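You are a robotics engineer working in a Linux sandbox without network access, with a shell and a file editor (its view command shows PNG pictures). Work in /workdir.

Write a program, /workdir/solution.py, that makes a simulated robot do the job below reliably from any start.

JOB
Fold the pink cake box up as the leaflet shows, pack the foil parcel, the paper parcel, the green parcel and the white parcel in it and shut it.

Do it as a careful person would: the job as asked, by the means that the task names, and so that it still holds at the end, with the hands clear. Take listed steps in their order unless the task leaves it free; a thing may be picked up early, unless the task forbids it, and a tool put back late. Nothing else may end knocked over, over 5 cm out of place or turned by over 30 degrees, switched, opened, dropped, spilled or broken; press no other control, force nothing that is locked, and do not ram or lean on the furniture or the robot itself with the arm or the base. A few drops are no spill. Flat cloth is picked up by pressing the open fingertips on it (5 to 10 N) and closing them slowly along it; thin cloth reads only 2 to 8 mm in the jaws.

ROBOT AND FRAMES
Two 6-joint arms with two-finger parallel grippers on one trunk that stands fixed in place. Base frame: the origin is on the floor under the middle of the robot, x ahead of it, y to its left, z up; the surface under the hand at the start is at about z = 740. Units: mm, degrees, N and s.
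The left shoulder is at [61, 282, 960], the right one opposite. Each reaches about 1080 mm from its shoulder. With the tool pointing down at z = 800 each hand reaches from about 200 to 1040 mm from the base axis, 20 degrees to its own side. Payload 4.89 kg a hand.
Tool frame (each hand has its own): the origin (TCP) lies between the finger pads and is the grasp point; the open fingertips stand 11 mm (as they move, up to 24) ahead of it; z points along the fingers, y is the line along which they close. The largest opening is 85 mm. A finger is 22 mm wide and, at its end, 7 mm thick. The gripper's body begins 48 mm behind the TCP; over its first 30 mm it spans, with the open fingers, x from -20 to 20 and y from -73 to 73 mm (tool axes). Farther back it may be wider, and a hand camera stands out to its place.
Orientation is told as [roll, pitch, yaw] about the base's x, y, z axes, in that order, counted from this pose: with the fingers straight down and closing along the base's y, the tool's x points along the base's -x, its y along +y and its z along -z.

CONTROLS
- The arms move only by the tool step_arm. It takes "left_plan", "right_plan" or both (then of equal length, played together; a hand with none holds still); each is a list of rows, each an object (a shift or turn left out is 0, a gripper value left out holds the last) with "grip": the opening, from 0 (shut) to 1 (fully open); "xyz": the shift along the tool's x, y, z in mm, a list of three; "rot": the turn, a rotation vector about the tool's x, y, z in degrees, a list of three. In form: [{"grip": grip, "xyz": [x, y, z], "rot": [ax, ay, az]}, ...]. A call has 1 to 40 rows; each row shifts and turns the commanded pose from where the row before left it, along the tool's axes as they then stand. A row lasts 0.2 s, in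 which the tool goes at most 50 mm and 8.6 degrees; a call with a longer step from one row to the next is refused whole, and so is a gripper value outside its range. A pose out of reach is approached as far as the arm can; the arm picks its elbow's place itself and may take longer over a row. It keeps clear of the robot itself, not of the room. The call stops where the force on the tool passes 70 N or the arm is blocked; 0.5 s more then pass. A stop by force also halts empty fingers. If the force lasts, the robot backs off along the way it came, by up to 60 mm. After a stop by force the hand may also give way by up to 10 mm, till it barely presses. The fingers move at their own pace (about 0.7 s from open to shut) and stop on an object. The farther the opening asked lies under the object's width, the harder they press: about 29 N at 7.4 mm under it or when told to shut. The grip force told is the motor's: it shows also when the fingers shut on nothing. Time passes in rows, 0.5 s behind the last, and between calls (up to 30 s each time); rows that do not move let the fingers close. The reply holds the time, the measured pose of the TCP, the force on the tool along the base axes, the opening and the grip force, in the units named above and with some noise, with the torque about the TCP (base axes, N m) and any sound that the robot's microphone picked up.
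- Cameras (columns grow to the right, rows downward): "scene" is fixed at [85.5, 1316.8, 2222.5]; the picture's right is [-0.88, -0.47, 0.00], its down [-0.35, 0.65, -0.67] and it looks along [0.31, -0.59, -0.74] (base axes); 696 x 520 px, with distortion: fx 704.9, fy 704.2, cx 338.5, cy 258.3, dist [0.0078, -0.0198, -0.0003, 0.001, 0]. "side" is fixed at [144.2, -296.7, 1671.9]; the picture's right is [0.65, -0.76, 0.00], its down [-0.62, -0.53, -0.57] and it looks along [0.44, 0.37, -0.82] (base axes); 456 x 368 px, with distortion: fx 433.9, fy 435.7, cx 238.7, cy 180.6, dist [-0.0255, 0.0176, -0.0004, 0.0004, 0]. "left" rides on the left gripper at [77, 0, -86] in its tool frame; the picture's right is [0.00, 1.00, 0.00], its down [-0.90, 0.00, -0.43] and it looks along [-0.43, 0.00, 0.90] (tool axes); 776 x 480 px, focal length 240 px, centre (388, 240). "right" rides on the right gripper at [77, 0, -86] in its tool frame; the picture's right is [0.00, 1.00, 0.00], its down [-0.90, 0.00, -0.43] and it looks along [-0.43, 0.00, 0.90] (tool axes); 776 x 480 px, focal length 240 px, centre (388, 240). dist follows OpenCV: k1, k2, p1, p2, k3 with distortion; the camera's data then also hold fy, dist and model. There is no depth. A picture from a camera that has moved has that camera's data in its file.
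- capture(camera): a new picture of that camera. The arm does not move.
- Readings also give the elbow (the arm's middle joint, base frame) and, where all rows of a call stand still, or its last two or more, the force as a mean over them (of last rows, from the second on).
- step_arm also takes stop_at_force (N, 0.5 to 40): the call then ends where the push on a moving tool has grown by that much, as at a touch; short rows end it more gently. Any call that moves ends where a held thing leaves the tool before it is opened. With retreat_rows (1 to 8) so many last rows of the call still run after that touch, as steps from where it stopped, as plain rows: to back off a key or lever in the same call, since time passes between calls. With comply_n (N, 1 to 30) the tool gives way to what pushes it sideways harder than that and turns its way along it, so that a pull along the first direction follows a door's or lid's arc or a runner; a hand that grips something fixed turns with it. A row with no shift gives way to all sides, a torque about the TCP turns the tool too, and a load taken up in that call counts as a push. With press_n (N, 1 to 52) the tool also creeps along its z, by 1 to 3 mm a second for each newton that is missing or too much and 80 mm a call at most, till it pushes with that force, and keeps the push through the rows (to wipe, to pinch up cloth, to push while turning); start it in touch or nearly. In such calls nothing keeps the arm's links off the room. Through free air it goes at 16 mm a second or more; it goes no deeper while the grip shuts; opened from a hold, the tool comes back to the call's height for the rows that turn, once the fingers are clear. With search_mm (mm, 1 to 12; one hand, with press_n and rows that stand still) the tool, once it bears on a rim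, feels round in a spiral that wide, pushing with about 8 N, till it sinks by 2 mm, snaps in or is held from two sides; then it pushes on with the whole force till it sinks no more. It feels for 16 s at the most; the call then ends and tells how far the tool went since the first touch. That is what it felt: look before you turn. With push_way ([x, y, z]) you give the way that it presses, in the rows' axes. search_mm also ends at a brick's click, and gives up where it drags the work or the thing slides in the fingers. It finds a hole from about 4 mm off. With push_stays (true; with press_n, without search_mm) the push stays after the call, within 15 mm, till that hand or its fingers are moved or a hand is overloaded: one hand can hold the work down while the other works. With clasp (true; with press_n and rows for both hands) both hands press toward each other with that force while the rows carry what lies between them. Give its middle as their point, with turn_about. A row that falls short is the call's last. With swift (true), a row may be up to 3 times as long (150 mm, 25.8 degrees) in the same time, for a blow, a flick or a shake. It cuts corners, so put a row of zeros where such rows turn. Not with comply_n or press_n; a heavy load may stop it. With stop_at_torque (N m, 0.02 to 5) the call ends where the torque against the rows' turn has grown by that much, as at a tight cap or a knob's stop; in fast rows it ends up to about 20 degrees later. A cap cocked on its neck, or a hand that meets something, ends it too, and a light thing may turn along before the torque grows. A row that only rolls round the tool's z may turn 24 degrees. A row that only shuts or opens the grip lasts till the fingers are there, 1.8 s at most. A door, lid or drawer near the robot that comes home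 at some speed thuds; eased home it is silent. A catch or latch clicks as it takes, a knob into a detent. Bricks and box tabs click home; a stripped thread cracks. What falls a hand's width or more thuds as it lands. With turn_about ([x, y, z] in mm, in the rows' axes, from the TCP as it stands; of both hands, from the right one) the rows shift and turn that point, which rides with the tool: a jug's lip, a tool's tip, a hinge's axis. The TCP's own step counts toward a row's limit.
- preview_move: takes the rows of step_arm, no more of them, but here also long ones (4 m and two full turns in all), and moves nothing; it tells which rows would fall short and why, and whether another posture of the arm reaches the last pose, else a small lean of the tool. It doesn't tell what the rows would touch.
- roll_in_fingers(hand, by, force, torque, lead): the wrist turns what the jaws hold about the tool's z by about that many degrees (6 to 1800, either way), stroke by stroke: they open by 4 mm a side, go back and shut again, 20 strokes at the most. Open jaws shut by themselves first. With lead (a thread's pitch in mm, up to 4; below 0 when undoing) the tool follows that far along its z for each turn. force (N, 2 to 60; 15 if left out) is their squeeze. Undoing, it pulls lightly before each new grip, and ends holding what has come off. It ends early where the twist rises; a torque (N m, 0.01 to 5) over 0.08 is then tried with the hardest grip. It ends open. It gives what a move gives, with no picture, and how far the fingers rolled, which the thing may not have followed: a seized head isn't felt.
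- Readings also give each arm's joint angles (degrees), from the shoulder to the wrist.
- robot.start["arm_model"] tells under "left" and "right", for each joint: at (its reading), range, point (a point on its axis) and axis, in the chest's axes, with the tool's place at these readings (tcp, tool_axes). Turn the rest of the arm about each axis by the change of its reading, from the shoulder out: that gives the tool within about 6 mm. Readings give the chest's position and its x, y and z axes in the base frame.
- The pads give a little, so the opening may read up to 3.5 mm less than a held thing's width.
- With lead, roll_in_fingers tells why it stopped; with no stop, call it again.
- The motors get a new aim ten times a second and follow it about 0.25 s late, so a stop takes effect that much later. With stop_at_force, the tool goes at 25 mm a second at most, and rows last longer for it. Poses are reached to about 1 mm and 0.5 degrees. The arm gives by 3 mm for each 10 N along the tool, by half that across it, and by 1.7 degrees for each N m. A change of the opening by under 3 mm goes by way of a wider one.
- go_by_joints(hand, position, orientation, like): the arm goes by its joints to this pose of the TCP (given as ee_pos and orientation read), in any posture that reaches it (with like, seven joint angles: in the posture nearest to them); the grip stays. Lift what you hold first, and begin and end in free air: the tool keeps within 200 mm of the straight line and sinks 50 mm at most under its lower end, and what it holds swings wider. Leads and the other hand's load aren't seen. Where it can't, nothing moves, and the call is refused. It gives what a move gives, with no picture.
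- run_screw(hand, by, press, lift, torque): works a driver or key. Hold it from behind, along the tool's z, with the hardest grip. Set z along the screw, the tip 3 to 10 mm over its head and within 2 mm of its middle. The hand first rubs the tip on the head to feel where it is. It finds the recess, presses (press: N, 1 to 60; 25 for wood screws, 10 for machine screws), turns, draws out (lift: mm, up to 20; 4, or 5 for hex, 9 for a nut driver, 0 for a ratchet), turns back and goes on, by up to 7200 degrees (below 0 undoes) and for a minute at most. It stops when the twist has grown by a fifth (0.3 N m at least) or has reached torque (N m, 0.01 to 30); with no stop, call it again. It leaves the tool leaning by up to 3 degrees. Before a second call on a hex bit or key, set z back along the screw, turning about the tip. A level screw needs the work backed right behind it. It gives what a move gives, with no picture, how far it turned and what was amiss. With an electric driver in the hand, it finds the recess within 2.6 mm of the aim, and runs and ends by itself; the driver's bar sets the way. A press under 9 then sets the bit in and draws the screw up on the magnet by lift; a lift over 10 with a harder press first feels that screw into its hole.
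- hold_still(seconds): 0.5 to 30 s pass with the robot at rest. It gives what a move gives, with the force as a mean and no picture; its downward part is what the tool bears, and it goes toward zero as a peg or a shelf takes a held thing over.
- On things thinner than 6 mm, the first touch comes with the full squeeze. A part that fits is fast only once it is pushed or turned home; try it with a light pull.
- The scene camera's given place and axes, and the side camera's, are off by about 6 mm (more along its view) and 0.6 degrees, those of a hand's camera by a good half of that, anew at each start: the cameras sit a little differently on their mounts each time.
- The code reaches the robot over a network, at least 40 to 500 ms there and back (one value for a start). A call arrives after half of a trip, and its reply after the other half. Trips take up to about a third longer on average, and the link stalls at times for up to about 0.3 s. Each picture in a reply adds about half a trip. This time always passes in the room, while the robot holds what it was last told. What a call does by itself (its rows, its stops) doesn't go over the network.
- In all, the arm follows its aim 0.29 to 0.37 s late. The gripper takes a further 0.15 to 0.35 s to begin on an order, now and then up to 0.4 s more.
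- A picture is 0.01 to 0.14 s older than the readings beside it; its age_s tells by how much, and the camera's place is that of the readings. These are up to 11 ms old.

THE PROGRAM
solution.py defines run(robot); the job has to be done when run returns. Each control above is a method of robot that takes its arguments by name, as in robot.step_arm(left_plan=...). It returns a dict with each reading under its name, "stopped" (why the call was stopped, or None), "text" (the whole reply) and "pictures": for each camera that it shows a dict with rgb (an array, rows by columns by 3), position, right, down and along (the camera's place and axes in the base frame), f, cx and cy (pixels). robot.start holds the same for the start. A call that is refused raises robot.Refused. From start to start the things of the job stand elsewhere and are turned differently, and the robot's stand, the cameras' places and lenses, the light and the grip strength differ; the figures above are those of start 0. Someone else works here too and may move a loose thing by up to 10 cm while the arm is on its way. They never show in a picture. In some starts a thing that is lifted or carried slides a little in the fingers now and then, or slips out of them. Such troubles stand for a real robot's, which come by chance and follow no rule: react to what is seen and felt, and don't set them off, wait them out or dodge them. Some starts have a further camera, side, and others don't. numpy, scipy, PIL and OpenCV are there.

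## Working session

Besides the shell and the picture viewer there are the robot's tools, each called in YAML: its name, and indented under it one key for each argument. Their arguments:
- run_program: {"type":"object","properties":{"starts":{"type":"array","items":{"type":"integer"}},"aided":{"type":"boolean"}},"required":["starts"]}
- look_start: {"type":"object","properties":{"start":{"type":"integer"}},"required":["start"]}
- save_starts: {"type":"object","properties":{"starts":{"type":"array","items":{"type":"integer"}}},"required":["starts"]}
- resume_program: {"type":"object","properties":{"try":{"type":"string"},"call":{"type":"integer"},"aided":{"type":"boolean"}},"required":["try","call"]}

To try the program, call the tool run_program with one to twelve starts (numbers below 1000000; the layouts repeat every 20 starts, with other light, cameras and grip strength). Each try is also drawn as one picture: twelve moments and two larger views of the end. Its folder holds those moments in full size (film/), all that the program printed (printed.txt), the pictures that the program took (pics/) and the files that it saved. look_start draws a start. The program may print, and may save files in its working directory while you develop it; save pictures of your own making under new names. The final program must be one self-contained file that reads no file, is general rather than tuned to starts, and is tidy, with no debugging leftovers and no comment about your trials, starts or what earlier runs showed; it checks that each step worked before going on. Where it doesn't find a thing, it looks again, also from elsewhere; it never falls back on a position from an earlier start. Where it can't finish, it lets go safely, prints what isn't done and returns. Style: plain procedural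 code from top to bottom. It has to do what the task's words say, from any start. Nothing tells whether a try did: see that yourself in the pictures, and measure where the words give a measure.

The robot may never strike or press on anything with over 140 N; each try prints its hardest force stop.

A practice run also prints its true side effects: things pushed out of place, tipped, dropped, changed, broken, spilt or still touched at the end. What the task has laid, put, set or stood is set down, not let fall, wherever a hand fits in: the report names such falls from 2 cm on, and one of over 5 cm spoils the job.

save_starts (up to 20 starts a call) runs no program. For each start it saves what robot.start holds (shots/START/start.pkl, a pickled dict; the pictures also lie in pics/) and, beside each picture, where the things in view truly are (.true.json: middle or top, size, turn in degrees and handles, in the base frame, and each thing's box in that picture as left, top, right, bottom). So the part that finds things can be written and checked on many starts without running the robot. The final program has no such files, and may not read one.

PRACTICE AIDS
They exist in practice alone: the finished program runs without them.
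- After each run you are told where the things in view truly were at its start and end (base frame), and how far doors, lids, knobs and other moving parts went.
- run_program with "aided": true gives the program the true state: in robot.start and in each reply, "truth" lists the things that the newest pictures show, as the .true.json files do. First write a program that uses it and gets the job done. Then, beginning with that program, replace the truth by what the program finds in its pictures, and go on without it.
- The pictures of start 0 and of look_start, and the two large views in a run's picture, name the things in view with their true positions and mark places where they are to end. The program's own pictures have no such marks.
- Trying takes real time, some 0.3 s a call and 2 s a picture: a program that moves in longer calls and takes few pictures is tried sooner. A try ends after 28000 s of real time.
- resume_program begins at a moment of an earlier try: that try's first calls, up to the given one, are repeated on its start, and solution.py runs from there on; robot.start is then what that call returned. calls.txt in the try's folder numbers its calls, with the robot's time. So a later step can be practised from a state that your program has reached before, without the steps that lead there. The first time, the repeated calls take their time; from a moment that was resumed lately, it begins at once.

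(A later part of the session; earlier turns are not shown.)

run_program:
  starts: [100,101,102,103,104,105,106,107,110,112,174,178]
  aided: true

```text
start 100: the program ran to its end; ended at 2286 s after 803 calls; force stops 0; side effects: cb wax was dropped, not set down; green parcel was let fall 8 cm into its place; picture: runs/062_start100/film.png
truly, at the start (base frame, mm): pink cake box middle [616.0, 230.0, 741.0], turned -99.0 degrees; foil parcel middle [575.0, -91.0, 754.0], turned 163.0 degrees; pink cake box inside top [620.0, 230.0, 742.0], turned -99.0 degrees; paper parcel middle [559.0, -150.0, 754.0], turned 162.0 degrees; green parcel middle [542.0, -210.0, 754.0], turned 161.0 degrees; white parcel middle [526.0, -270.0, 754.0], turned 160.0 degrees; pink cake box front wall middle [519.0, 245.0, 741.0], turned to 0.0 degrees (shut 90.0, open 0.0); pink cake box right front ear middle [500.0, 113.0, 741.0], turned to -0.0 degrees (shut 90.0, open 0.0); pink cake box right outer wall middle [595.0, 94.0, 741.0], turned to 0.0 degrees (shut 90.0, open 0.0); pink cake box left front ear middle [541.0, 376.0, 741.0], turned to -0.0 degrees (shut 90.0, open 0.0); pink cake box right wall top middle [590.0, 60.0, 741.0], turned to 0.0 degrees (shut 90.0, open 0.0); pink cake box left outer wall middle [637.0, 367.0, 741.0], turned to 0.0 degrees (shut 90.0, open 0.0); pink cake box back wall middle [713.0, 215.0, 741.0], turned to -0.0 degrees (shut 90.0, open 0.0); pink cake box right inner wall middle [585.0, 26.0, 741.0], turned to 0.0 degrees (shut 90.0, open 0.0); serving tray middle [550.0, -180.0, 745.0], turned 162.0 degrees; pink cake box right back ear middle [691.0, 84.0, 741.0], turned to 0.0 degrees (shut 90.0, open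 0.0)
truly, at the end (base frame, mm): pink cake box middle [475.0, 162.0, 741.0], turned -80.0 degrees; foil parcel middle [464.0, 230.0, 752.0], turned -168.0 degrees; pink cake box inside top [479.0, 163.0, 742.0], turned -80.0 degrees; paper parcel middle [492.0, 92.0, 752.0], turned -171.0 degrees; green parcel middle [490.0, 1.0, 750.0], turned -165.0 degrees; white parcel middle [526.0, -270.0, 754.0], turned 160.0 degrees; pink cake box right lid wing middle [581.0, 80.0, 874.0], turned to 86.1 degrees (shut 90.0, open 0.0); serving tray middle [550.0, -180.0, 745.0], turned 162.0 degrees; pink cake box right wall top middle [493.0, 60.0, 805.0], turned to 85.0 degrees (shut 90.0, open 0.0); pink cake box right front ear middle [455.0, 53.0, 774.0], turned to 89.5 degrees (shut 90.0, open 0.0); pink cake box right outer wall middle [494.0, 58.0, 773.0], turned to 89.6 degrees (shut 90.0, open 0.0); pink cake box right inner wall middle [493.0, 63.0, 774.0], turned to 94.3 degrees (shut 90.0, open 0.0); pink cake box right back ear middle [532.0, 67.0, 774.0], turned to 89.5 degrees (shut 90.0, open 0.0); pink cake box tuck flap middle [609.0, 186.0, 938.0], turned to 55.2 degrees (shut 90.0, open 0.0)
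truly, parts that move: pink cake box front wall turns from 90 (shut) to 0 (open) degrees: 0 at the start, 0 to 149.2 on the way, 84.8 at the end; pink cake box right front ear turns from 90 (shut) to 0 (open) degrees: -0 at the start, -20.1 to 143.5 on the way, 89.5 at the end; pink cake box right outer wall turns from 90 (shut) to 0 (open) degrees: 0 at the start, -0.5 to 90.4 on the way, 89.6 at the end; pink cake box left front ear turns from 90 (shut) to 0 (open) degrees: -0 at the start, -20.1 to 142.1 on the way, 89.6 at the end; pink cake box right wall top turns from 90 (shut) to 0 (open) degrees: 0 at the start, -0.6 to 89.7 on the way, 85 at the end; pink cake box left outer wall turns from 90 (shut) to 0 (open) degrees: 0 at the start, -0.1 to 90.4 on the way, 89.6 at the end; pink cake box back wall turns from 90 (shut) to 0 (open) degrees: -0 at the start, -0.1 to 156.5 on the way, 85.1 at the end; pink cake box right inner wall turns from 90 (shut) to 0 (open) degrees: 0 at the start, 0 to 125.2 on the way, 94.3 at the end
While trying to drop the green parcel: the green parcel was not found
While trying to drop the green parcel: the green parcel was not found
While trying to drop the green parcel: the green parcel was not found
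While trying to drop the green parcel: the green parcel was not found
While trying to drop the green parcel: the green parcel was not found
While trying to drop the green parcel: the green parcel was not found
Not done, nor what follows it: drop the green parcel

start 101: the program ran to its end; ended at 1780 s after 614 calls; force stops 0; side effects: cb foil was dropped, not set down; cb paper was dropped, not set down; foil parcel was let fall 8 cm into its place; paper parcel was let fall 8 cm into its place; picture: runs/062_start101/film.png
truly, at the start (base frame, mm): pink cake box middle [466.0, 247.0, 741.0], turned -35.0 degrees; foil parcel middle [748.0, -115.0, 754.0], turned 95.0 degrees; pink cake box inside top [468.0, 251.0, 742.0], turned -35.0 degrees; paper parcel middle [687.0, -122.0, 754.0], turned 94.0 degrees; green parcel middle [625.0, -129.0, 754.0], turned 93.0 degrees; white parcel middle [564.0, -136.0, 754.0], turned 92.0 degrees; serving tray middle [656.0, -125.0, 745.0], turned 94.0 degrees; pink cake box back wall middle [523.0, 327.0, 741.0], turned to -0.0 degrees (shut 90.0, open 0.0); pink cake box right outer wall middle [579.0, 167.0, 741.0], turned to 0.0 degrees (shut 90.0, open 0.0); pink cake box front wall middle [409.0, 168.0, 741.0], turned to 0.0 degrees (shut 90.0, open 0.0); pink cake box right back ear middle [631.0, 249.0, 741.0], turned to 0.0 degrees (shut 90.0, open 0.0); pink cake box right wall top middle [606.0, 147.0, 741.0], turned to 0.0 degrees (shut 90.0, open 0.0); pink cake box right front ear middle [518.0, 91.0, 741.0], turned to -0.0 degrees (shut 90.0, open 0.0); pink cake box left outer wall middle [354.0, 327.0, 741.0], turned to 0.0 degrees (shut 90.0, open 0.0); pink cake box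 right inner wall middle [634.0, 128.0, 741.0], turned to 0.0 degrees (shut 90.0, open 0.0); pink cake box lid middle [579.0, 406.0, 741.0], turned to 0.0 degrees (shut 90.0, open 0.0)
truly, at the end (base frame, mm): pink cake box middle [466.0, 163.0, 741.0], turned -80.0 degrees; foil parcel middle [467.0, 84.0, 760.0], turned 13.0 degrees; pink cake box inside top [470.0, 164.0, 742.0], turned -80.0 degrees; paper parcel middle [460.0, 132.0, 752.0], turned 12.0 degrees; green parcel middle [625.0, -129.0, 754.0], turned 93.0 degrees; white parcel middle [467.0, 198.0, 752.0], turned 10.0 degrees; pink cake box right lid wing middle [573.0, 82.0, 873.0], turned to 87.9 degrees (shut 90.0, open 0.0); pink cake box right wall top middle [484.0, 61.0, 805.0], turned to 93.7 degrees (shut 90.0, open 0.0); pink cake box right front ear middle [446.0, 54.0, 774.0], turned to 89.5 degrees (shut 90.0, open 0.0); pink cake box right outer wall middle [485.0, 58.0, 773.0], turned to 89.6 degrees (shut 90.0, open 0.0); pink cake box right inner wall middle [484.0, 63.0, 773.0], turned to 85.7 degrees (shut 90.0, open 0.0); pink cake box right back ear middle [523.0, 68.0, 774.0], turned to 89.5 degrees (shut 90.0, open 0.0); serving tray middle [656.0, -125.0, 745.0], turned 94.0 degrees; pink cake box tuck flap middle [602.0, 187.0, 937.0], turned to 55.2 degrees (shut 90.0, open 0.0)
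truly, parts that move: pink cake box back wall turns from 90 (shut) to 0 (open) degrees: -0 at the start, -0.1 to 155 on the way, 85.3 at the end; pink cake box right outer wall turns from 90 (shut) to 0 (open) degrees: 0 at the start, -0.1 to 90.4 on the way, 89.6 at the end; pink cake box front wall turns from 90 (shut) to 0 (open) degrees: 0 at the start, 0 to 148.8 on the way, 85.1 at the end; pink cake box right back ear turns from 90 (shut) to 0 (open) degrees: 0 at the start, -48.9 to 139.5 on the way, 89.5 at the end; pink cake box right wall top turns from 90 (shut) to 0 (open) degrees: 0 at the start, -0.6 to 93.8 on the way, 93.7 at the end; pink cake box right front ear turns from 90 (shut) to 0 (open) degrees: -0 at the start, -18.9 to 141 on the way, 89.5 at the end; pink cake box left outer wall turns from 90 (shut) to 0 (open) degrees: 0 at the start, -0.1 to 90.4 on the way, 89.6 at the end; pink cake box right inner wall turns from 90 (shut) to 0 (open) degrees: 0 at the start, 0 to 125.5 on the way, 85.7 at the end
While trying to pack the paper parcel: the paper parcel was not found
While trying to pack the paper parcel: the paper parcel was not found
While trying to pack the paper parcel: the paper parcel was not found
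While trying to pack the paper parcel: the paper parcel was not found
While trying to pack the paper parcel: the paper parcel was not found
Not done, nor what follows it: pack the paper parcel

start 102: the program ran to its end; ended at 2000 s after 676 calls; force stops 0; side effects: cb paper was dropped, not set down; paper parcel was let fall 7 cm into its place; picture: runs/062_start102/film.png
truly, at the start (base frame, mm): pink cake box middle [435.0, 213.0, 741.0], turned -115.0 degrees; foil parcel middle [418.0, -214.0, 754.0], turned -55.0 degrees; pink cake box inside top [439.0, 211.0, 742.0], turned -115.0 degrees; paper parcel middle [468.0, -176.0, 754.0], turned -56.0 degrees; green parcel middle [518.0, -139.0, 754.0], turned -57.0 degrees; white parcel middle [567.0, -102.0, 754.0], turned -58.0 degrees; pink cake box left lid wing middle [665.0, 239.0, 741.0], turned to 0.0 degrees (shut 90.0, open 0.0); pink cake box left back ear middle [579.0, 292.0, 741.0], turned to 0.0 degrees (shut 90.0, open 0.0); pink cake box lid middle [612.0, 130.0, 741.0], turned to 0.0 degrees (shut 90.0, open 0.0); pink cake box back wall middle [524.0, 171.0, 741.0], turned to -0.0 degrees (shut 90.0, open 0.0); pink cake box left outer wall middle [494.0, 338.0, 741.0], turned to 0.0 degrees (shut 90.0, open 0.0); pink cake box left wall top middle [508.0, 369.0, 741.0], turned to 0.0 degrees (shut 90.0, open 0.0); pink cake box left inner wall middle [523.0, 399.0, 741.0], turned to 0.0 degrees (shut 90.0, open 0.0); pink cake box tuck flap middle [697.0, 90.0, 741.0], turned to -0.0 degrees (shut 90.0, open 0.0); serving tray middle [493.0, -158.0, 745.0], turned -56.0 degrees; blue dish cloth middle [640.0, -498.0, 759.0], its own corners [[735.0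, -559.0, 743.0], [688.0, -467.0, 742.0], [603.0, -407.0, 741.0], [598.0, -608.0, 742.0]], 26% lying open
truly, at the end (base frame, mm): pink cake box middle [467.0, 161.0, 741.0], turned -80.0 degrees; foil parcel middle [462.0, 193.0, 752.0], turned 8.0 degrees; pink cake box inside top [470.0, 162.0, 742.0], turned -80.0 degrees; paper parcel middle [468.0, 96.0, 752.0], turned 9.0 degrees; green parcel middle [517.0, -138.0, 754.0], turned -57.0 degrees; white parcel middle [567.0, -101.0, 754.0], turned -58.0 degrees; serving tray middle [493.0, -158.0, 745.0], turned -56.0 degrees; pink cake box right lid wing middle [573.0, 80.0, 874.0], turned to 86.8 degrees (shut 90.0, open 0.0); pink cake box right wall top middle [485.0, 59.0, 805.0], turned to 82.6 degrees (shut 90.0, open 0.0); pink cake box right front ear middle [447.0, 52.0, 774.0], turned to 89.5 degrees (shut 90.0, open 0.0); pink cake box right outer wall middle [486.0, 57.0, 773.0], turned to 89.6 degrees (shut 90.0, open 0.0); pink cake box right inner wall middle [485.0, 62.0, 774.0], turned to 96.7 degrees (shut 90.0, open 0.0); pink cake box right back ear middle [524.0, 66.0, 774.0], turned to 89.5 degrees (shut 90.0, open 0.0); pink cake box tuck flap middle [601.0, 186.0, 938.0], turned to 54.7 degrees (shut 90.0, open 0.0)
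truly, parts that move: pink cake box left lid wing turns from 90 (shut) to 0 (open) degrees: 0 at the start, 0 to 146.9 on the way, 87.1 at the end; pink cake box left back ear turns from 90 (shut) to 0 (open) degrees: 0 at the start, -29.4 to 139.7 on the way, 89.6 at the end; pink cake box lid turns from 90 (shut) to 0 (open) degrees: 0 at the start, -54.3 to 1 on the way, -30.1 at the end; pink cake box back wall turns from 90 (shut) to 0 (open) degrees: -0 at the start, -0.1 to 156.4 on the way, 84.9 at the end; pink cake box left outer wall turns from 90 (shut) to 0 (open) degrees: 0 at the start, -0.1 to 90.4 on the way, 89.6 at the end; pink cake box left wall top turns from 90 (shut) to 0 (open) degrees: 0 at the start, -0.6 to 90.4 on the way, 82.2 at the end; pink cake box left inner wall turns from 90 (shut) to 0 (open) degrees: 0 at the start, 0 to 129.5 on the way, 98.1 at the end; pink cake box tuck flap turns from 90 (shut) to 0 (open) degrees: -0 at the start, -10.8 to 114.4 on the way, 54.7 at the end
While trying to pack the paper parcel: the paper parcel was not found
While trying to pack the paper parcel: the paper parcel was not found
While trying to pack the paper parcel: the paper parcel was not found
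While trying to pack the paper parcel: the paper parcel was not found
While trying to pack the paper parcel: the paper parcel was not found
Not done, nor what follows it: pack the paper parcel

start 103: the program ran to its end; ended at 1729 s after 620 calls; force stops 0; side effects: cb paper was dropped, not set down; paper parcel was let fall 8 cm into its place; picture: runs/062_start103/film.png
truly, at the start (base frame, mm): pink cake box middle [491.0, 273.0, 741.0], turned -84.0 degrees; foil parcel middle [670.0, -20.0, 754.0], turned 171.0 degrees; pink cake box inside top [495.0, 274.0, 742.0], turned -84.0 degrees; paper parcel middle [662.0, -82.0, 754.0], turned 170.0 degrees; green parcel middle [655.0, -143.0, 754.0], turned 169.0 degrees; white parcel middle [648.0, -205.0, 754.0], turned 168.0 degrees; serving tray middle [658.0, -112.0, 745.0], turned 170.0 degrees; pink cake box back wall middle [588.0, 284.0, 741.0], turned to -0.0 degrees (shut 90.0, open 0.0); pink cake box lid middle [684.0, 295.0, 741.0], turned to 0.0 degrees (shut 90.0, open 0.0); pink cake box left back ear middle [572.0, 416.0, 741.0], turned to 0.0 degrees (shut 90.0, open 0.0); pink cake box left lid wing middle [673.0, 416.0, 741.0], turned to 0.0 degrees (shut 90.0, open 0.0); pink cake box left outer wall middle [475.0, 411.0, 741.0], turned to 0.0 degrees (shut 90.0, open 0.0); pink cake box right back ear middle [601.0, 152.0, 741.0], turned to 0.0 degrees (shut 90.0, open 0.0); pink cake box left wall top middle [472.0, 445.0, 741.0], turned to 0.0 degrees (shut 90.0, open 0.0); pink cake box right inner wall middle [513.0, 69.0, 741.0], turned to 0.0 degrees (shut 90.0, open 0.0); pink cake box right lid wing middle [700.0, 174.0, 741.0], turned to 0.0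 degrees (shut 90.0, open 0.0)
truly, at the end (base frame, mm): pink cake box middle [465.0, 160.0, 741.0], turned -80.0 degrees; foil parcel middle [463.0, 193.0, 752.0], turned -170.0 degrees; pink cake box inside top [469.0, 161.0, 742.0], turned -80.0 degrees; paper parcel middle [464.0, 107.0, 752.0], turned -169.0 degrees; green parcel middle [655.0, -143.0, 754.0], turned 169.0 degrees; white parcel middle [648.0, -205.0, 754.0], turned 168.0 degrees; pink cake box right lid wing middle [574.0, 78.0, 873.0], turned to 85.3 degrees (shut 90.0, open 0.0); pink cake box right wall top middle [483.0, 58.0, 805.0], turned to 83.1 degrees (shut 90.0, open 0.0); pink cake box right front ear middle [445.0, 51.0, 774.0], turned to 89.5 degrees (shut 90.0, open 0.0); pink cake box right outer wall middle [484.0, 56.0, 773.0], turned to 89.6 degrees (shut 90.0, open 0.0); pink cake box right inner wall middle [483.0, 61.0, 774.0], turned to 96.2 degrees (shut 90.0, open 0.0); pink cake box right back ear middle [522.0, 65.0, 774.0], turned to 89.5 degrees (shut 90.0, open 0.0); serving tray middle [658.0, -112.0, 745.0], turned 170.0 degrees; pink cake box tuck flap middle [604.0, 185.0, 936.0], turned to 53.7 degrees (shut 90.0, open 0.0); red tea towel middle [458.0, -452.0, 758.0], its own corners [[450.0, -553.0, 741.0], [399.0, -440.0, 743.0], [418.0, -353.0, 745.0], [564.0, -444.0, 741.0]], 21% lying open
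truly, parts that move: pink cake box back wall turns from 90 (shut) to 0 (open) degrees: -0 at the start, -0.1 to 156.8 on the way, 84.4 at the end; pink cake box lid turns from 90 (shut) to 0 (open) degrees: 0 at the start, -55.1 to 0.9 on the way, -31.2 at the end; pink cake box left back ear turns from 90 (shut) to 0 (open) degrees: 0 at the start, -30 to 139.5 on the way, 89.5 at the end; pink cake box left lid wing turns from 90 (shut) to 0 (open) degrees: 0 at the start, 0 to 145.5 on the way, 86.4 at the end; pink cake box left outer wall turns from 90 (shut) to 0 (open) degrees: 0 at the start, -0.4 to 90.7 on the way, 89.6 at the end; pink cake box right back ear turns from 90 (shut) to 0 (open) degrees: 0 at the start, -55.5 to 140.2 on the way, 89.5 at the end; pink cake box left wall top turns from 90 (shut) to 0 (open) degrees: 0 at the start, -0.6 to 88.4 on the way, 80.2 at the end; pink cake box right inner wall turns from 90 (shut) to 0 (open) degrees: 0 at the start, 0 to 124.1 on the way, 96.2 at the end
While trying to pack the paper parcel: the paper parcel was not found
While trying to pack the paper parcel: the paper parcel was not found
While trying to pack the paper parcel: the paper parcel was not found
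While trying to pack the paper parcel: the paper parcel was not found
While trying to pack the paper parcel: the paper parcel was not found
Not done, nor what follows it: pack the paper parcel

start 104: the program ran to its end; ended at 2593 s after 1002 calls; force stops 0; side effects: cb wax was dropped, not set down; green parcel was let fall 9 cm into its place; picture: runs/062_start104/film.png
truly, at the start (base frame, mm): pink cake box middle [575.0, 193.0, 741.0], turned -113.0 degrees; foil parcel middle [546.0, -113.0, 754.0], turned -142.0 degrees; pink cake box inside top [579.0, 192.0, 742.0], turned -113.0 degrees; paper parcel middle [586.0, -160.0, 754.0], turned -143.0 degrees; green parcel middle [626.0, -208.0, 754.0], turned -144.0 degrees; white parcel middle [665.0, -255.0, 754.0], turned -145.0 degrees; serving tray middle [605.0, -184.0, 745.0], turned -143.0 degrees; blue dish cloth middle [690.0, -497.0, 759.0], its own corners [[785.0, -558.0, 743.0], [738.0, -466.0, 742.0], [653.0, -406.0, 741.0], [649.0, -608.0, 742.0]], 26% lying open; pink cake box front wall middle [486.0, 232.0, 741.0], turned to 0.0 degrees (shut 90.0, open 0.0); pink cake box right front ear middle [434.0, 109.0, 741.0], turned to -0.0 degrees (shut 90.0, open 0.0); pink cake box right outer wall middle [521.0, 67.0, 741.0], turned to 0.0 degrees (shut 90.0, open 0.0); pink cake box back wall middle [665.0, 154.0, 741.0], turned to -0.0 degrees (shut 90.0, open 0.0); pink cake box left front ear middle [540.0, 354.0, 741.0], turned to -0.0 degrees (shut 90.0, open 0.0); pink cake box left outer wall middle [630.0, 320.0, 741.0], turned to 0.0 degrees (shut 90.0, open 0.0); pink cake box right wall top middle [507.0, 35.0, 741.0], turned to 0.0 degrees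 (shut 90.0, open 0.0); pink cake box right back ear middle [611.0, 33.0, 741.0], turned to 0.0 degrees (shut 90.0, open 0.0)
truly, at the end (base frame, mm): pink cake box middle [466.0, 162.0, 741.0], turned -80.0 degrees; foil parcel middle [402.0, 15.0, 750.0], turned 140.0 degrees; pink cake box inside top [470.0, 163.0, 742.0], turned -80.0 degrees; paper parcel middle [483.0, 93.0, 752.0], turned -171.0 degrees; green parcel middle [489.0, -25.0, 750.0], turned -158.0 degrees; white parcel middle [452.0, 230.0, 752.0], turned -168.0 degrees; pink cake box right lid wing middle [574.0, 82.0, 873.0], turned to 89.1 degrees (shut 90.0, open 0.0); pink cake box right wall top middle [484.0, 60.0, 805.0], turned to 83.0 degrees (shut 90.0, open 0.0); serving tray middle [605.0, -184.0, 745.0], turned -143.0 degrees; pink cake box right front ear middle [446.0, 53.0, 774.0], turned to 89.5 degrees (shut 90.0, open 0.0); pink cake box right outer wall middle [485.0, 58.0, 773.0], turned to 89.6 degrees (shut 90.0, open 0.0); pink cake box right inner wall middle [484.0, 63.0, 774.0], turned to 96.3 degrees (shut 90.0, open 0.0); pink cake box right back ear middle [523.0, 67.0, 774.0], turned to 89.5 degrees (shut 90.0, open 0.0); pink cake box tuck flap middle [602.0, 186.0, 936.0], turned to 58.2 degrees (shut 90.0, open 0.0)
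truly, parts that move: pink cake box front wall turns from 90 (shut) to 0 (open) degrees: 0 at the start, 0 to 148.9 on the way, 84.7 at the end; pink cake box right front ear turns from 90 (shut) to 0 (open) degrees: -0 at the start, -19.1 to 139.8 on the way, 89.5 at the end; pink cake box right outer wall turns from 90 (shut) to 0 (open) degrees: 0 at the start, -0.6 to 90.4 on the way, 89.6 at the end; pink cake box back wall turns from 90 (shut) to 0 (open) degrees: -0 at the start, -0.1 to 157 on the way, 84.7 at the end; pink cake box left front ear turns from 90 (shut) to 0 (open) degrees: -0 at the start, -19.1 to 142.4 on the way, 89.6 at the end; pink cake box left outer wall turns from 90 (shut) to 0 (open) degrees: 0 at the start, -0.1 to 90.4 on the way, 89.7 at the end; pink cake box right wall top turns from 90 (shut) to 0 (open) degrees: 0 at the start, -0.6 to 88.7 on the way, 83 at the end; pink cake box right back ear turns from 90 (shut) to 0 (open) degrees: 0 at the start, -56.3 to 140.5 on the way, 89.5 at the end
While trying to drop the foil parcel: the right hand was stopped: stopped in row 4 (right hand): the held thing left the tool; the commanded pose is now the measured one
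While trying to drop the foil parcel: the right hand was stopped: stopped in row 4 (right hand): the held thing left the tool; the commanded pose is now the measured one
While trying to drop the green parcel: the green parcel was not found
While trying to drop the green parcel: the green parcel was not found
While trying to drop the green parcel: the green parcel was not found
While trying to drop the green parcel: the green parcel was not found
While trying to drop the green parcel: the green parcel was not found
While trying to drop the green parcel: the green parcel was not found
Not done, nor what follows it: drop the green parcel

start 105: the program ran to its end; ended at 1788 s after 583 calls; force stops 0; side effects: cb foil was dropped, not set down; cb paper was dropped, not set down; foil parcel was let fall 8 cm into its place; paper parcel was let fall 8 cm into its place; picture: runs/062_start105/film.png
truly, at the start (base frame, mm): pink cake box middle [451.0, 199.0, 741.0], turned -91.0 degrees; foil parcel middle [745.0, -232.0, 754.0], turned 65.0 degrees; pink cake box inside top [455.0, 199.0, 742.0], turned -91.0 degrees; paper parcel middle [688.0, -208.0, 754.0], turned 64.0 degrees; green parcel middle [632.0, -183.0, 754.0], turned 63.0 degrees; white parcel middle [575.0, -159.0, 754.0], turned 62.0 degrees; serving tray middle [660.0, -195.0, 745.0], turned 64.0 degrees; pink cake box left lid wing middle [651.0, 318.0, 741.0], turned to 0.0 degrees (shut 90.0, open 0.0); pink cake box left back ear middle [550.0, 331.0, 741.0], turned to 0.0 degrees (shut 90.0, open 0.0); pink cake box lid middle [646.0, 196.0, 741.0], turned to 0.0 degrees (shut 90.0, open 0.0); blue dish cloth middle [640.0, -498.0, 759.0], its own corners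 [[735.0, -559.0, 743.0], [688.0, -467.0, 742.0], [603.0, -407.0, 741.0], [598.0, -608.0, 742.0]], 26% lying open; pink cake box tuck flap middle [740.0, 194.0, 741.0], turned to -0.0 degrees (shut 90.0, open 0.0); pink cake box back wall middle [550.0, 197.0, 741.0], turned to -0.0 degrees (shut 90.0, open 0.0); cake box leaflet middle [846.0, 535.0, 873.0], turned -78.0 degrees; red tea towel middle [408.0, -502.0, 758.0], its own corners [[400.0, -603.0, 741.0], [349.0, -490.0, 743.0], [368.0, -403.0, 745.0], [514.0, -494.0, 741.0]], 21% lying open; pink cake box right inner wall middle [448.0, -7.0, 741.0], turned to 0.0 degrees (shut 90.0, open 0.0)
truly, at the end (base frame, mm): pink cake box middle [465.0, 164.0, 741.0], turned -80.0 degrees; foil parcel middle [461.0, 120.0, 752.0], turned 7.0 degrees; pink cake box inside top [469.0, 164.0, 742.0], turned -80.0 degrees; paper parcel middle [471.0, 78.0, 760.0], turned 12.0 degrees; green parcel middle [633.0, -182.0, 754.0], turned 63.0 degrees; white parcel middle [460.0, 197.0, 752.0], turned 10.0 degrees; pink cake box right lid wing middle [571.0, 82.0, 874.0], turned to 86.5 degrees (shut 90.0, open 0.0); pink cake box right wall top middle [483.0, 61.0, 805.0], turned to 87.1 degrees (shut 90.0, open 0.0); pink cake box right front ear middle [445.0, 55.0, 774.0], turned to 89.5 degrees (shut 90.0, open 0.0); pink cake box right outer wall middle [484.0, 59.0, 773.0], turned to 89.6 degrees (shut 90.0, open 0.0); pink cake box right inner wall middle [483.0, 64.0, 774.0], turned to 92.3 degrees (shut 90.0, open 0.0); pink cake box right back ear middle [522.0, 68.0, 774.0], turned to 89.5 degrees (shut 90.0, open 0.0); serving tray middle [662.0, -194.0, 745.0], turned 64.0 degrees; pink cake box tuck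 flap middle [600.0, 188.0, 938.0], turned to 55.4 degrees (shut 90.0, open 0.0)
truly, parts that move: pink cake box left lid wing turns from 90 (shut) to 0 (open) degrees: 0 at the start, 0 to 150 on the way, 89.3 at the end; pink cake box left back ear turns from 90 (shut) to 0 (open) degrees: 0 at the start, -27.7 to 139.6 on the way, 89.6 at the end; pink cake box lid turns from 90 (shut) to 0 (open) degrees: 0 at the start, -54.1 to 1.1 on the way, -31 at the end; pink cake box tuck flap turns from 90 (shut) to 0 (open) degrees: -0 at the start, -22.9 to 114.4 on the way, 55.4 at the end; pink cake box back wall turns from 90 (shut) to 0 (open) degrees: -0 at the start, -0.1 to 155.7 on the way, 85.4 at the end; pink cake box right inner wall turns from 90 (shut) to 0 (open) degrees: 0 at the start, 0 to 125.2 on the way, 92.3 at the end; pink cake box right wall top turns from 90 (shut) to 0 (open) degrees: 0 at the start, -0.7 to 91.6 on the way, 87.1 at the end; pink cake box right back ear turns from 90 (shut) to 0 (open) degrees: 0 at the start, -51.3 to 138.1 on the way, 89.5 at the end
While trying to drop the foil parcel: the right hand was stopped: stopped in row 8 (right hand): the held thing left the tool; the commanded pose is now the measured one
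While trying to pack the paper parcel: the paper parcel was not found
While trying to pack the paper parcel: the paper parcel was not found
While trying to pack the paper parcel: the paper parcel was not found
While trying to pack the paper parcel: the paper parcel was not found
While trying to pack the paper parcel: the paper parcel was not found
Not done, nor what follows it: pack the paper parcel

start 106: the program ran to its end; ended at 1780 s after 672 calls; force stops 0; side effects: cb paper was dropped, not set down; cb wax was dropped, not set down; paper parcel was let fall 8 cm into its place; green parcel was let fall 9 cm into its place; picture: runs/062_start106/film.png
truly, at the start (base frame, mm): pink cake box middle [550.0, 264.0, 741.0], turned -74.0 degrees; foil parcel middle [712.0, -103.0, 754.0], turned 132.0 degrees; pink cake box inside top [554.0, 265.0, 742.0], turned -74.0 degrees; paper parcel middle [668.0, -146.0, 754.0], turned 131.0 degrees; green parcel middle [623.0, -189.0, 754.0], turned 130.0 degrees; white parcel middle [578.0, -232.0, 754.0], turned 129.0 degrees; pink cake box right outer wall middle [589.0, 132.0, 741.0], turned to 0.0 degrees (shut 90.0, open 0.0); pink cake box back wall middle [645.0, 291.0, 741.0], turned to -0.0 degrees (shut 90.0, open 0.0); pink cake box right back ear middle [680.0, 163.0, 741.0], turned to 0.0 degrees (shut 90.0, open 0.0); pink cake box right wall top middle [599.0, 99.0, 741.0], turned to 0.0 degrees (shut 90.0, open 0.0); pink cake box front wall middle [457.0, 237.0, 741.0], turned to 0.0 degrees (shut 90.0, open 0.0); pink cake box right front ear middle [495.0, 109.0, 741.0], turned to -0.0 degrees (shut 90.0, open 0.0); pink cake box right inner wall middle [608.0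, 66.0, 741.0], turned to 0.0 degrees (shut 90.0, open 0.0); serving tray middle [645.0, -167.0, 745.0], turned 131.0 degrees; pink cake box lid middle [738.0, 319.0, 741.0], turned to 0.0 degrees (shut 90.0, open 0.0); pink cake box right lid wing middle [774.0, 202.0, 741.0], turned to 0.0 degrees (shut 90.0, open 0.0)
truly, at the end (base frame, mm): pink cake box middle [475.0, 162.0, 741.0], turned -80.0 degrees; foil parcel middle [462.0, 231.0, 752.0], turned -169.0 degrees; pink cake box inside top [479.0, 162.0, 742.0], turned -80.0 degrees; paper parcel middle [490.0, 92.0, 752.0], turned -170.0 degrees; green parcel middle [490.0, 5.0, 750.0], turned -167.0 degrees; white parcel middle [578.0, -232.0, 754.0], turned 129.0 degrees; pink cake box right lid wing middle [581.0, 81.0, 874.0], turned to 87.0 degrees (shut 90.0, open 0.0); pink cake box right wall top middle [494.0, 60.0, 805.0], turned to 82.7 degrees (shut 90.0, open 0.0); pink cake box right front ear middle [455.0, 53.0, 774.0], turned to 89.5 degrees (shut 90.0, open 0.0); pink cake box right outer wall middle [494.0, 57.0, 773.0], turned to 89.6 degrees (shut 90.0, open 0.0); pink cake box right inner wall middle [493.0, 62.0, 774.0], turned to 96.6 degrees (shut 90.0, open 0.0); serving tray middle [645.0, -167.0, 745.0], turned 131.0 degrees; pink cake box right back ear middle [532.0, 67.0, 774.0], turned to 89.6 degrees (shut 90.0, open 0.0); pink cake box tuck flap middle [608.0, 186.0, 938.0], turned to 55.3 degrees (shut 90.0, open 0.0)
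truly, parts that move: pink cake box right outer wall turns from 90 (shut) to 0 (open) degrees: 0 at the start, -0.3 to 90.4 on the way, 89.6 at the end; pink cake box back wall turns from 90 (shut) to 0 (open) degrees: -0 at the start, -0.1 to 156.5 on the way, 85.2 at the end; pink cake box right back ear turns from 90 (shut) to 0 (open) degrees: 0 at the start, -54.3 to 138 on the way, 89.6 at the end; pink cake box right wall top turns from 90 (shut) to 0 (open) degrees: 0 at the start, -0.6 to 88 on the way, 82.7 at the end; pink cake box front wall turns from 90 (shut) to 0 (open) degrees: 0 at the start, 0 to 149.4 on the way, 84.7 at the end; pink cake box right front ear turns from 90 (shut) to 0 (open) degrees: -0 at the start, -20.4 to 141.3 on the way, 89.5 at the end; pink cake box right inner wall turns from 90 (shut) to 0 (open) degrees: 0 at the start, 0 to 124.3 on the way, 96.6 at the end; pink cake box lid turns from 90 (shut) to 0 (open) degrees: 0 at the start, -55 to 1.1 on the way, -30.1 at the end
While trying to drop the green parcel: the green parcel was not found
While trying to drop the green parcel: the green parcel was not found
While trying to drop the green parcel: the green parcel was not found
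While trying to drop the green parcel: the green parcel was not found
While trying to drop the green parcel: the green parcel was not found
Not done, nor what follows it: drop the green parcel

start 107: the program ran to its end; ended at 2305 s after 856 calls; force stops 0; side effects: cb wax was dropped, not set down; green parcel was let fall 7 cm into its place; picture: runs/062_start107/film.png
truly, at the start (base frame, mm): pink cake box middle [567.0, 245.0, 741.0], turned 8.0 degrees; foil parcel middle [554.0, -30.0, 754.0], turned 179.0 degrees; pink cake box inside top [566.0, 249.0, 742.0], turned 8.0 degrees; paper parcel middle [555.0, -92.0, 754.0], turned 178.0 degrees; green parcel middle [556.0, -154.0, 754.0], turned 177.0 degrees; white parcel middle [558.0, -216.0, 754.0], turned 176.0 degrees; serving tray middle [555.0, -123.0, 745.0], turned 178.0 degrees; pink cake box back wall middle [552.0, 342.0, 741.0], turned to -0.0 degrees (shut 90.0, open 0.0); pink cake box right back ear middle [684.0, 360.0, 741.0], turned to 0.0 degrees (shut 90.0, open 0.0); pink cake box lid middle [538.0, 438.0, 741.0], turned to 0.0 degrees (shut 90.0, open 0.0); pink cake box right lid wing middle [659.0, 458.0, 741.0], turned to 0.0 degrees (shut 90.0, open 0.0); pink cake box right outer wall middle [703.0, 265.0, 741.0], turned to 0.0 degrees (shut 90.0, open 0.0); pink cake box right wall top middle [737.0, 270.0, 741.0], turned to 0.0 degrees (shut 90.0, open 0.0); blue dish cloth middle [640.0, -398.0, 759.0], its own corners [[735.0, -459.0, 743.0], [688.0, -367.0, 742.0], [603.0, -307.0, 741.0], [598.0, -508.0, 742.0]], 26% lying open; pink cake box tuck flap middle [525.0, 531.0, 741.0], turned to -0.0 degrees (shut 90.0, open 0.0); pink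 cake box right inner wall middle [771.0, 275.0, 741.0], turned to 0.0 degrees (shut 90.0, open 0.0)
truly, at the end (base frame, mm): pink cake box middle [467.0, 162.0, 741.0], turned -80.0 degrees; foil parcel middle [456.0, 232.0, 752.0], turned -172.0 degrees; pink cake box inside top [470.0, 163.0, 742.0], turned -80.0 degrees; paper parcel middle [481.0, 95.0, 752.0], turned -169.0 degrees; green parcel middle [479.0, 34.0, 750.0], turned -170.0 degrees; white parcel middle [558.0, -216.0, 754.0], turned 176.0 degrees; pink cake box right lid wing middle [571.0, 81.0, 874.0], turned to 89.6 degrees (shut 90.0, open 0.0); serving tray middle [555.0, -123.0, 745.0], turned 178.0 degrees; pink cake box right wall top middle [484.0, 60.0, 805.0], turned to 86.1 degrees (shut 90.0, open 0.0); pink cake box right front ear middle [446.0, 54.0, 774.0], turned to 89.5 degrees (shut 90.0, open 0.0); pink cake box right outer wall middle [485.0, 58.0, 773.0], turned to 89.6 degrees (shut 90.0, open 0.0); red tea towel middle [408.0, -402.0, 758.0], its own corners [[400.0, -503.0, 741.0], [349.0, -390.0, 743.0], [368.0, -303.0, 745.0], [514.0, -394.0, 741.0]], 21% lying open; pink cake box right inner wall middle [484.0, 63.0, 774.0], turned to 93.2 degrees (shut 90.0, open 0.0); pink cake box right back ear middle [522.0, 67.0, 774.0], turned to 89.6 degrees (shut 90.0, open 0.0); pink cake box tuck flap middle [599.0, 185.0, 939.0], turned to 55.2 degrees (shut 90.0, open 0.0); cake box leaflet middle [795.0, 615.0, 873.0], turned -74.0 degrees
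truly, parts that move: pink cake box back wall turns from 90 (shut) to 0 (open) degrees: -0 at the start, -0.1 to 156.8 on the way, 85.8 at the end; pink cake box right back ear turns from 90 (shut) to 0 (open) degrees: 0 at the start, -55.7 to 138.8 on the way, 89.6 at the end; pink cake box lid turns from 90 (shut) to 0 (open) degrees: 0 at the start, -55.2 to 1 on the way, -30.5 at the end; pink cake box right lid wing turns from 90 (shut) to 0 (open) degrees: 0 at the start, 0 to 151.3 on the way, 89.6 at the end; pink cake box right outer wall turns from 90 (shut) to 0 (open) degrees: 0 at the start, -0.1 to 90.4 on the way, 89.6 at the end; pink cake box right wall top turns from 90 (shut) to 0 (open) degrees: 0 at the start, -0.6 to 91.2 on the way, 86.1 at the end; pink cake box tuck flap turns from 90 (shut) to 0 (open) degrees: -0 at the start, -23.8 to 115.1 on the way, 55.2 at the end; pink cake box right inner wall turns from 90 (shut) to 0 (open) degrees: 0 at the start, 0 to 125.4 on the way, 93.2 at the end
While trying to drop the foil parcel: the fingers did not get round the parcel
While trying to drop the green parcel: the green parcel was not found
While trying to drop the green parcel: the green parcel was not found
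While trying to drop the green parcel: the green parcel was not found
Not done, nor what follows it: drop the green parcel

start 110: the program ran to its end; ended at 2720 s after 917 calls; force stops 0; side effects: cb paper was dropped, not set down; paper parcel was let fall 9 cm into its place; picture: runs/062_start110/film.png
truly, at the start (base frame, mm): pink cake box middle [551.0, 243.0, 741.0], turned 35.0 degrees; foil parcel middle [584.0, -204.0, 754.0], turned -6.0 degrees; pink cake box inside top [549.0, 247.0, 742.0], turned 35.0 degrees; paper parcel middle [589.0, -143.0, 754.0], turned -7.0 degrees; green parcel middle [593.0, -81.0, 754.0], turned -8.0 degrees; white parcel middle [598.0, -19.0, 754.0], turned -9.0 degrees; pink cake box back wall middle [495.0, 324.0, 741.0], turned to -0.0 degrees (shut 90.0, open 0.0); pink cake box lid middle [440.0, 404.0, 741.0], turned to 0.0 degrees (shut 90.0, open 0.0); pink cake box right back ear middle [605.0, 399.0, 741.0], turned to 0.0 degrees (shut 90.0, open 0.0); pink cake box left back ear middle [387.0, 247.0, 741.0], turned to 0.0 degrees (shut 90.0, open 0.0); pink cake box right outer wall middle [664.0, 322.0, 741.0], turned to 0.0 degrees (shut 90.0, open 0.0); pink cake box left outer wall middle [438.0, 165.0, 741.0], turned to 0.0 degrees (shut 90.0, open 0.0); pink cake box front wall middle [607.0, 163.0, 741.0], turned to 0.0 degrees (shut 90.0, open 0.0); serving tray middle [591.0, -112.0, 745.0], turned -7.0 degrees; pink cake box right lid wing middle [539.0, 475.0, 741.0], turned to 0.0 degrees (shut 90.0, open 0.0); pink cake box left lid wing middle [338.0, 336.0, 741.0], turned to 0.0 degrees (shut 90.0, open 0.0)
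truly, at the end (base frame, mm): pink cake box middle [465.0, 180.0, 741.0], turned -80.0 degrees; foil parcel middle [463.0, 213.0, 752.0], turned 11.0 degrees; pink cake box inside top [469.0, 180.0, 742.0], turned -80.0 degrees; paper parcel middle [479.0, -20.0, 757.0], turned 21.0 degrees; green parcel middle [594.0, -81.0, 754.0], turned -8.0 degrees; white parcel middle [598.0, -20.0, 754.0], turned -9.0 degrees; pink cake box right lid wing middle [573.0, 100.0, 873.0], turned to 89.4 degrees (shut 90.0, open 0.0); pink cake box right wall top middle [484.0, 78.0, 805.0], turned to 87.1 degrees (shut 90.0, open 0.0); serving tray middle [592.0, -113.0, 745.0], turned -7.0 degrees; red tea towel middle [408.0, -402.0, 758.0], its own corners [[400.0, -503.0, 741.0], [349.0, -390.0, 743.0], [368.0, -303.0, 745.0], [514.0, -394.0, 741.0]], 21% lying open; pink cake box right front ear middle [446.0, 71.0, 774.0], turned to 89.5 degrees (shut 90.0, open 0.0); pink cake box right outer wall middle [485.0, 75.0, 773.0], turned to 89.6 degrees (shut 90.0, open 0.0); pink cake box right inner wall middle [484.0, 80.0, 774.0], turned to 92.3 degrees (shut 90.0, open 0.0); pink cake box right back ear middle [523.0, 85.0, 774.0], turned to 89.5 degrees (shut 90.0, open 0.0); cake box leaflet middle [781.0, 691.0, 873.0], turned -88.0 degrees; pink cake box left lid wing middle [538.0, 292.0, 873.0], turned to 89.6 degrees (shut 90.0, open 0.0)
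truly, parts that move: pink cake box back wall turns from 90 (shut) to 0 (open) degrees: -0 at the start, -0.1 to 157.7 on the way, 84.9 at the end; pink cake box lid turns from 90 (shut) to 0 (open) degrees: 0 at the start, -56.6 to 1 on the way, -31.3 at the end; pink cake box right back ear turns from 90 (shut) to 0 (open) degrees: 0 at the start, -59 to 138.6 on the way, 89.5 at the end; pink cake box left back ear turns from 90 (shut) to 0 (open) degrees: 0 at the start, -32.5 to 139 on the way, 89.6 at the end; pink cake box right outer wall turns from 90 (shut) to 0 (open) degrees: 0 at the start, -0.1 to 90.4 on the way, 89.6 at the end; pink cake box left outer wall turns from 90 (shut) to 0 (open) degrees: 0 at the start, -0.1 to 90.4 on the way, 89.6 at the end; pink cake box front wall turns from 90 (shut) to 0 (open) degrees: 0 at the start, 0 to 148.8 on the way, 85 at the end; pink cake box right lid wing turns from 90 (shut) to 0 (open) degrees: 0 at the start, 0 to 150.5 on the way, 89.4 at the end
While trying to pack the foil parcel: the fingers did not get round the parcel
While trying to drop the paper parcel: the paper parcel was not found
While trying to drop the paper parcel: the paper parcel was not found
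While trying to drop the paper parcel: the paper parcel was not found
While trying to drop the paper parcel: the fingers did not get round the parcel
While trying to drop the paper parcel: the paper parcel was not found
While trying to drop the paper parcel: the paper parcel was not found
Not done, nor what follows it: drop the paper parcel

start 112: the program ran to its end; ended at 2105 s after 709 calls; force stops 0; side effects: cb paper was dropped, not set down; paper parcel was let fall 9 cm into its place; picture: runs/062_start112/film.png
truly, at the start (base frame, mm): pink cake box middle [512.0, 260.0, 741.0], turned -121.0 degrees; foil parcel middle [760.0, -189.0, 754.0], turned 54.0 degrees; pink cake box inside top [515.0, 258.0, 742.0], turned -121.0 degrees; paper parcel middle [708.0, -154.0, 754.0], turned 53.0 degrees; green parcel middle [657.0, -120.0, 754.0], turned 52.0 degrees; white parcel middle [606.0, -85.0, 754.0], turned 51.0 degrees; serving tray middle [683.0, -137.0, 745.0], turned 53.0 degrees; pink cake box back wall middle [596.0, 210.0, 741.0], turned to -0.0 degrees (shut 90.0, open 0.0); pink cake box left back ear middle [662.0, 326.0, 741.0], turned to 0.0 degrees (shut 90.0, open 0.0); pink cake box left outer wall middle [582.0, 379.0, 741.0], turned to 0.0 degrees (shut 90.0, open 0.0); pink cake box lid middle [679.0, 161.0, 741.0], turned to 0.0 degrees (shut 90.0, open 0.0); pink cake box left lid wing middle [743.0, 265.0, 741.0], turned to 0.0 degrees (shut 90.0, open 0.0); pink cake box right lid wing middle [619.0, 55.0, 741.0], turned to 0.0 degrees (shut 90.0, open 0.0); pink cake box left wall top middle [599.0, 409.0, 741.0], turned to 0.0 degrees (shut 90.0, open 0.0); pink cake box left inner wall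 middle [617.0, 438.0, 741.0], turned to 0.0 degrees (shut 90.0, open 0.0); pink cake box front wall middle [428.0, 310.0, 741.0], turned to 0.0 degrees (shut 90.0, open 0.0)
truly, at the end (base frame, mm): pink cake box middle [453.0, 235.0, 741.0], turned -80.0 degrees; foil parcel middle [453.0, 271.0, 752.0], turned 8.0 degrees; pink cake box inside top [457.0, 236.0, 742.0], turned -80.0 degrees; paper parcel middle [472.0, 35.0, 750.0], turned 10.0 degrees; green parcel middle [657.0, -120.0, 754.0], turned 52.0 degrees; white parcel middle [606.0, -85.0, 754.0], turned 51.0 degrees; pink cake box left lid wing middle [525.0, 348.0, 874.0], turned to 87.6 degrees (shut 90.0, open 0.0); pink cake box right lid wing middle [559.0, 155.0, 874.0], turned to 89.7 degrees (shut 90.0, open 0.0); pink cake box right wall top middle [471.0, 133.0, 805.0], turned to 86.4 degrees (shut 90.0, open 0.0); serving tray middle [683.0, -137.0, 745.0], turned 53.0 degrees; pink cake box left wall top middle [435.0, 337.0, 805.0], turned to 79.2 degrees (shut 90.0, open 0.0); red tea towel middle [458.0, -452.0, 758.0], its own corners [[450.0, -553.0, 741.0], [399.0, -439.0, 743.0], [418.0, -353.0, 745.0], [564.0, -444.0, 741.0]], 21% lying open; pink cake box right front ear middle [432.0, 126.0, 774.0], turned to 89.5 degrees (shut 90.0, open 0.0)
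truly, parts that move: pink cake box back wall turns from 90 (shut) to 0 (open) degrees: -0 at the start, -0.1 to 154.6 on the way, 84.6 at the end; pink cake box left back ear turns from 90 (shut) to 0 (open) degrees: 0 at the start, -24.9 to 138.4 on the way, 89.6 at the end; pink cake box left outer wall turns from 90 (shut) to 0 (open) degrees: 0 at the start, -0.1 to 90.4 on the way, 89.7 at the end; pink cake box lid turns from 90 (shut) to 0 (open) degrees: 0 at the start, -52.7 to 2.2 on the way, -29.5 at the end; pink cake box left lid wing turns from 90 (shut) to 0 (open) degrees: 0 at the start, 0 to 147.8 on the way, 87.6 at the end; pink cake box right lid wing turns from 90 (shut) to 0 (open) degrees: 0 at the start, 0 to 151.1 on the way, 89.7 at the end; pink cake box left wall top turns from 90 (shut) to 0 (open) degrees: 0 at the start, -0.6 to 88.3 on the way, 79.2 at the end; pink cake box left inner wall turns from 90 (shut) to 0 (open) degrees: 0 at the start, 0 to 130.8 on the way, 101.1 at the end
While letting go: the left hand was stopped: out of reach
While trying to pack the paper parcel: the paper parcel was not found
While trying to pack the paper parcel: the paper parcel was not found
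While trying to pack the paper parcel: the paper parcel was not found
While trying to pack the paper parcel: the paper parcel was not found
Not done, nor what follows it: pack the paper parcel

start 174: the program ran to its end; ended at 2135 s after 704 calls; force stops 0; side effects: cb foil was dropped, not set down; cb paper was dropped, not set down; foil parcel was let fall 9 cm into its place; paper parcel was let fall 7 cm into its place; picture: runs/062_start174/film.png
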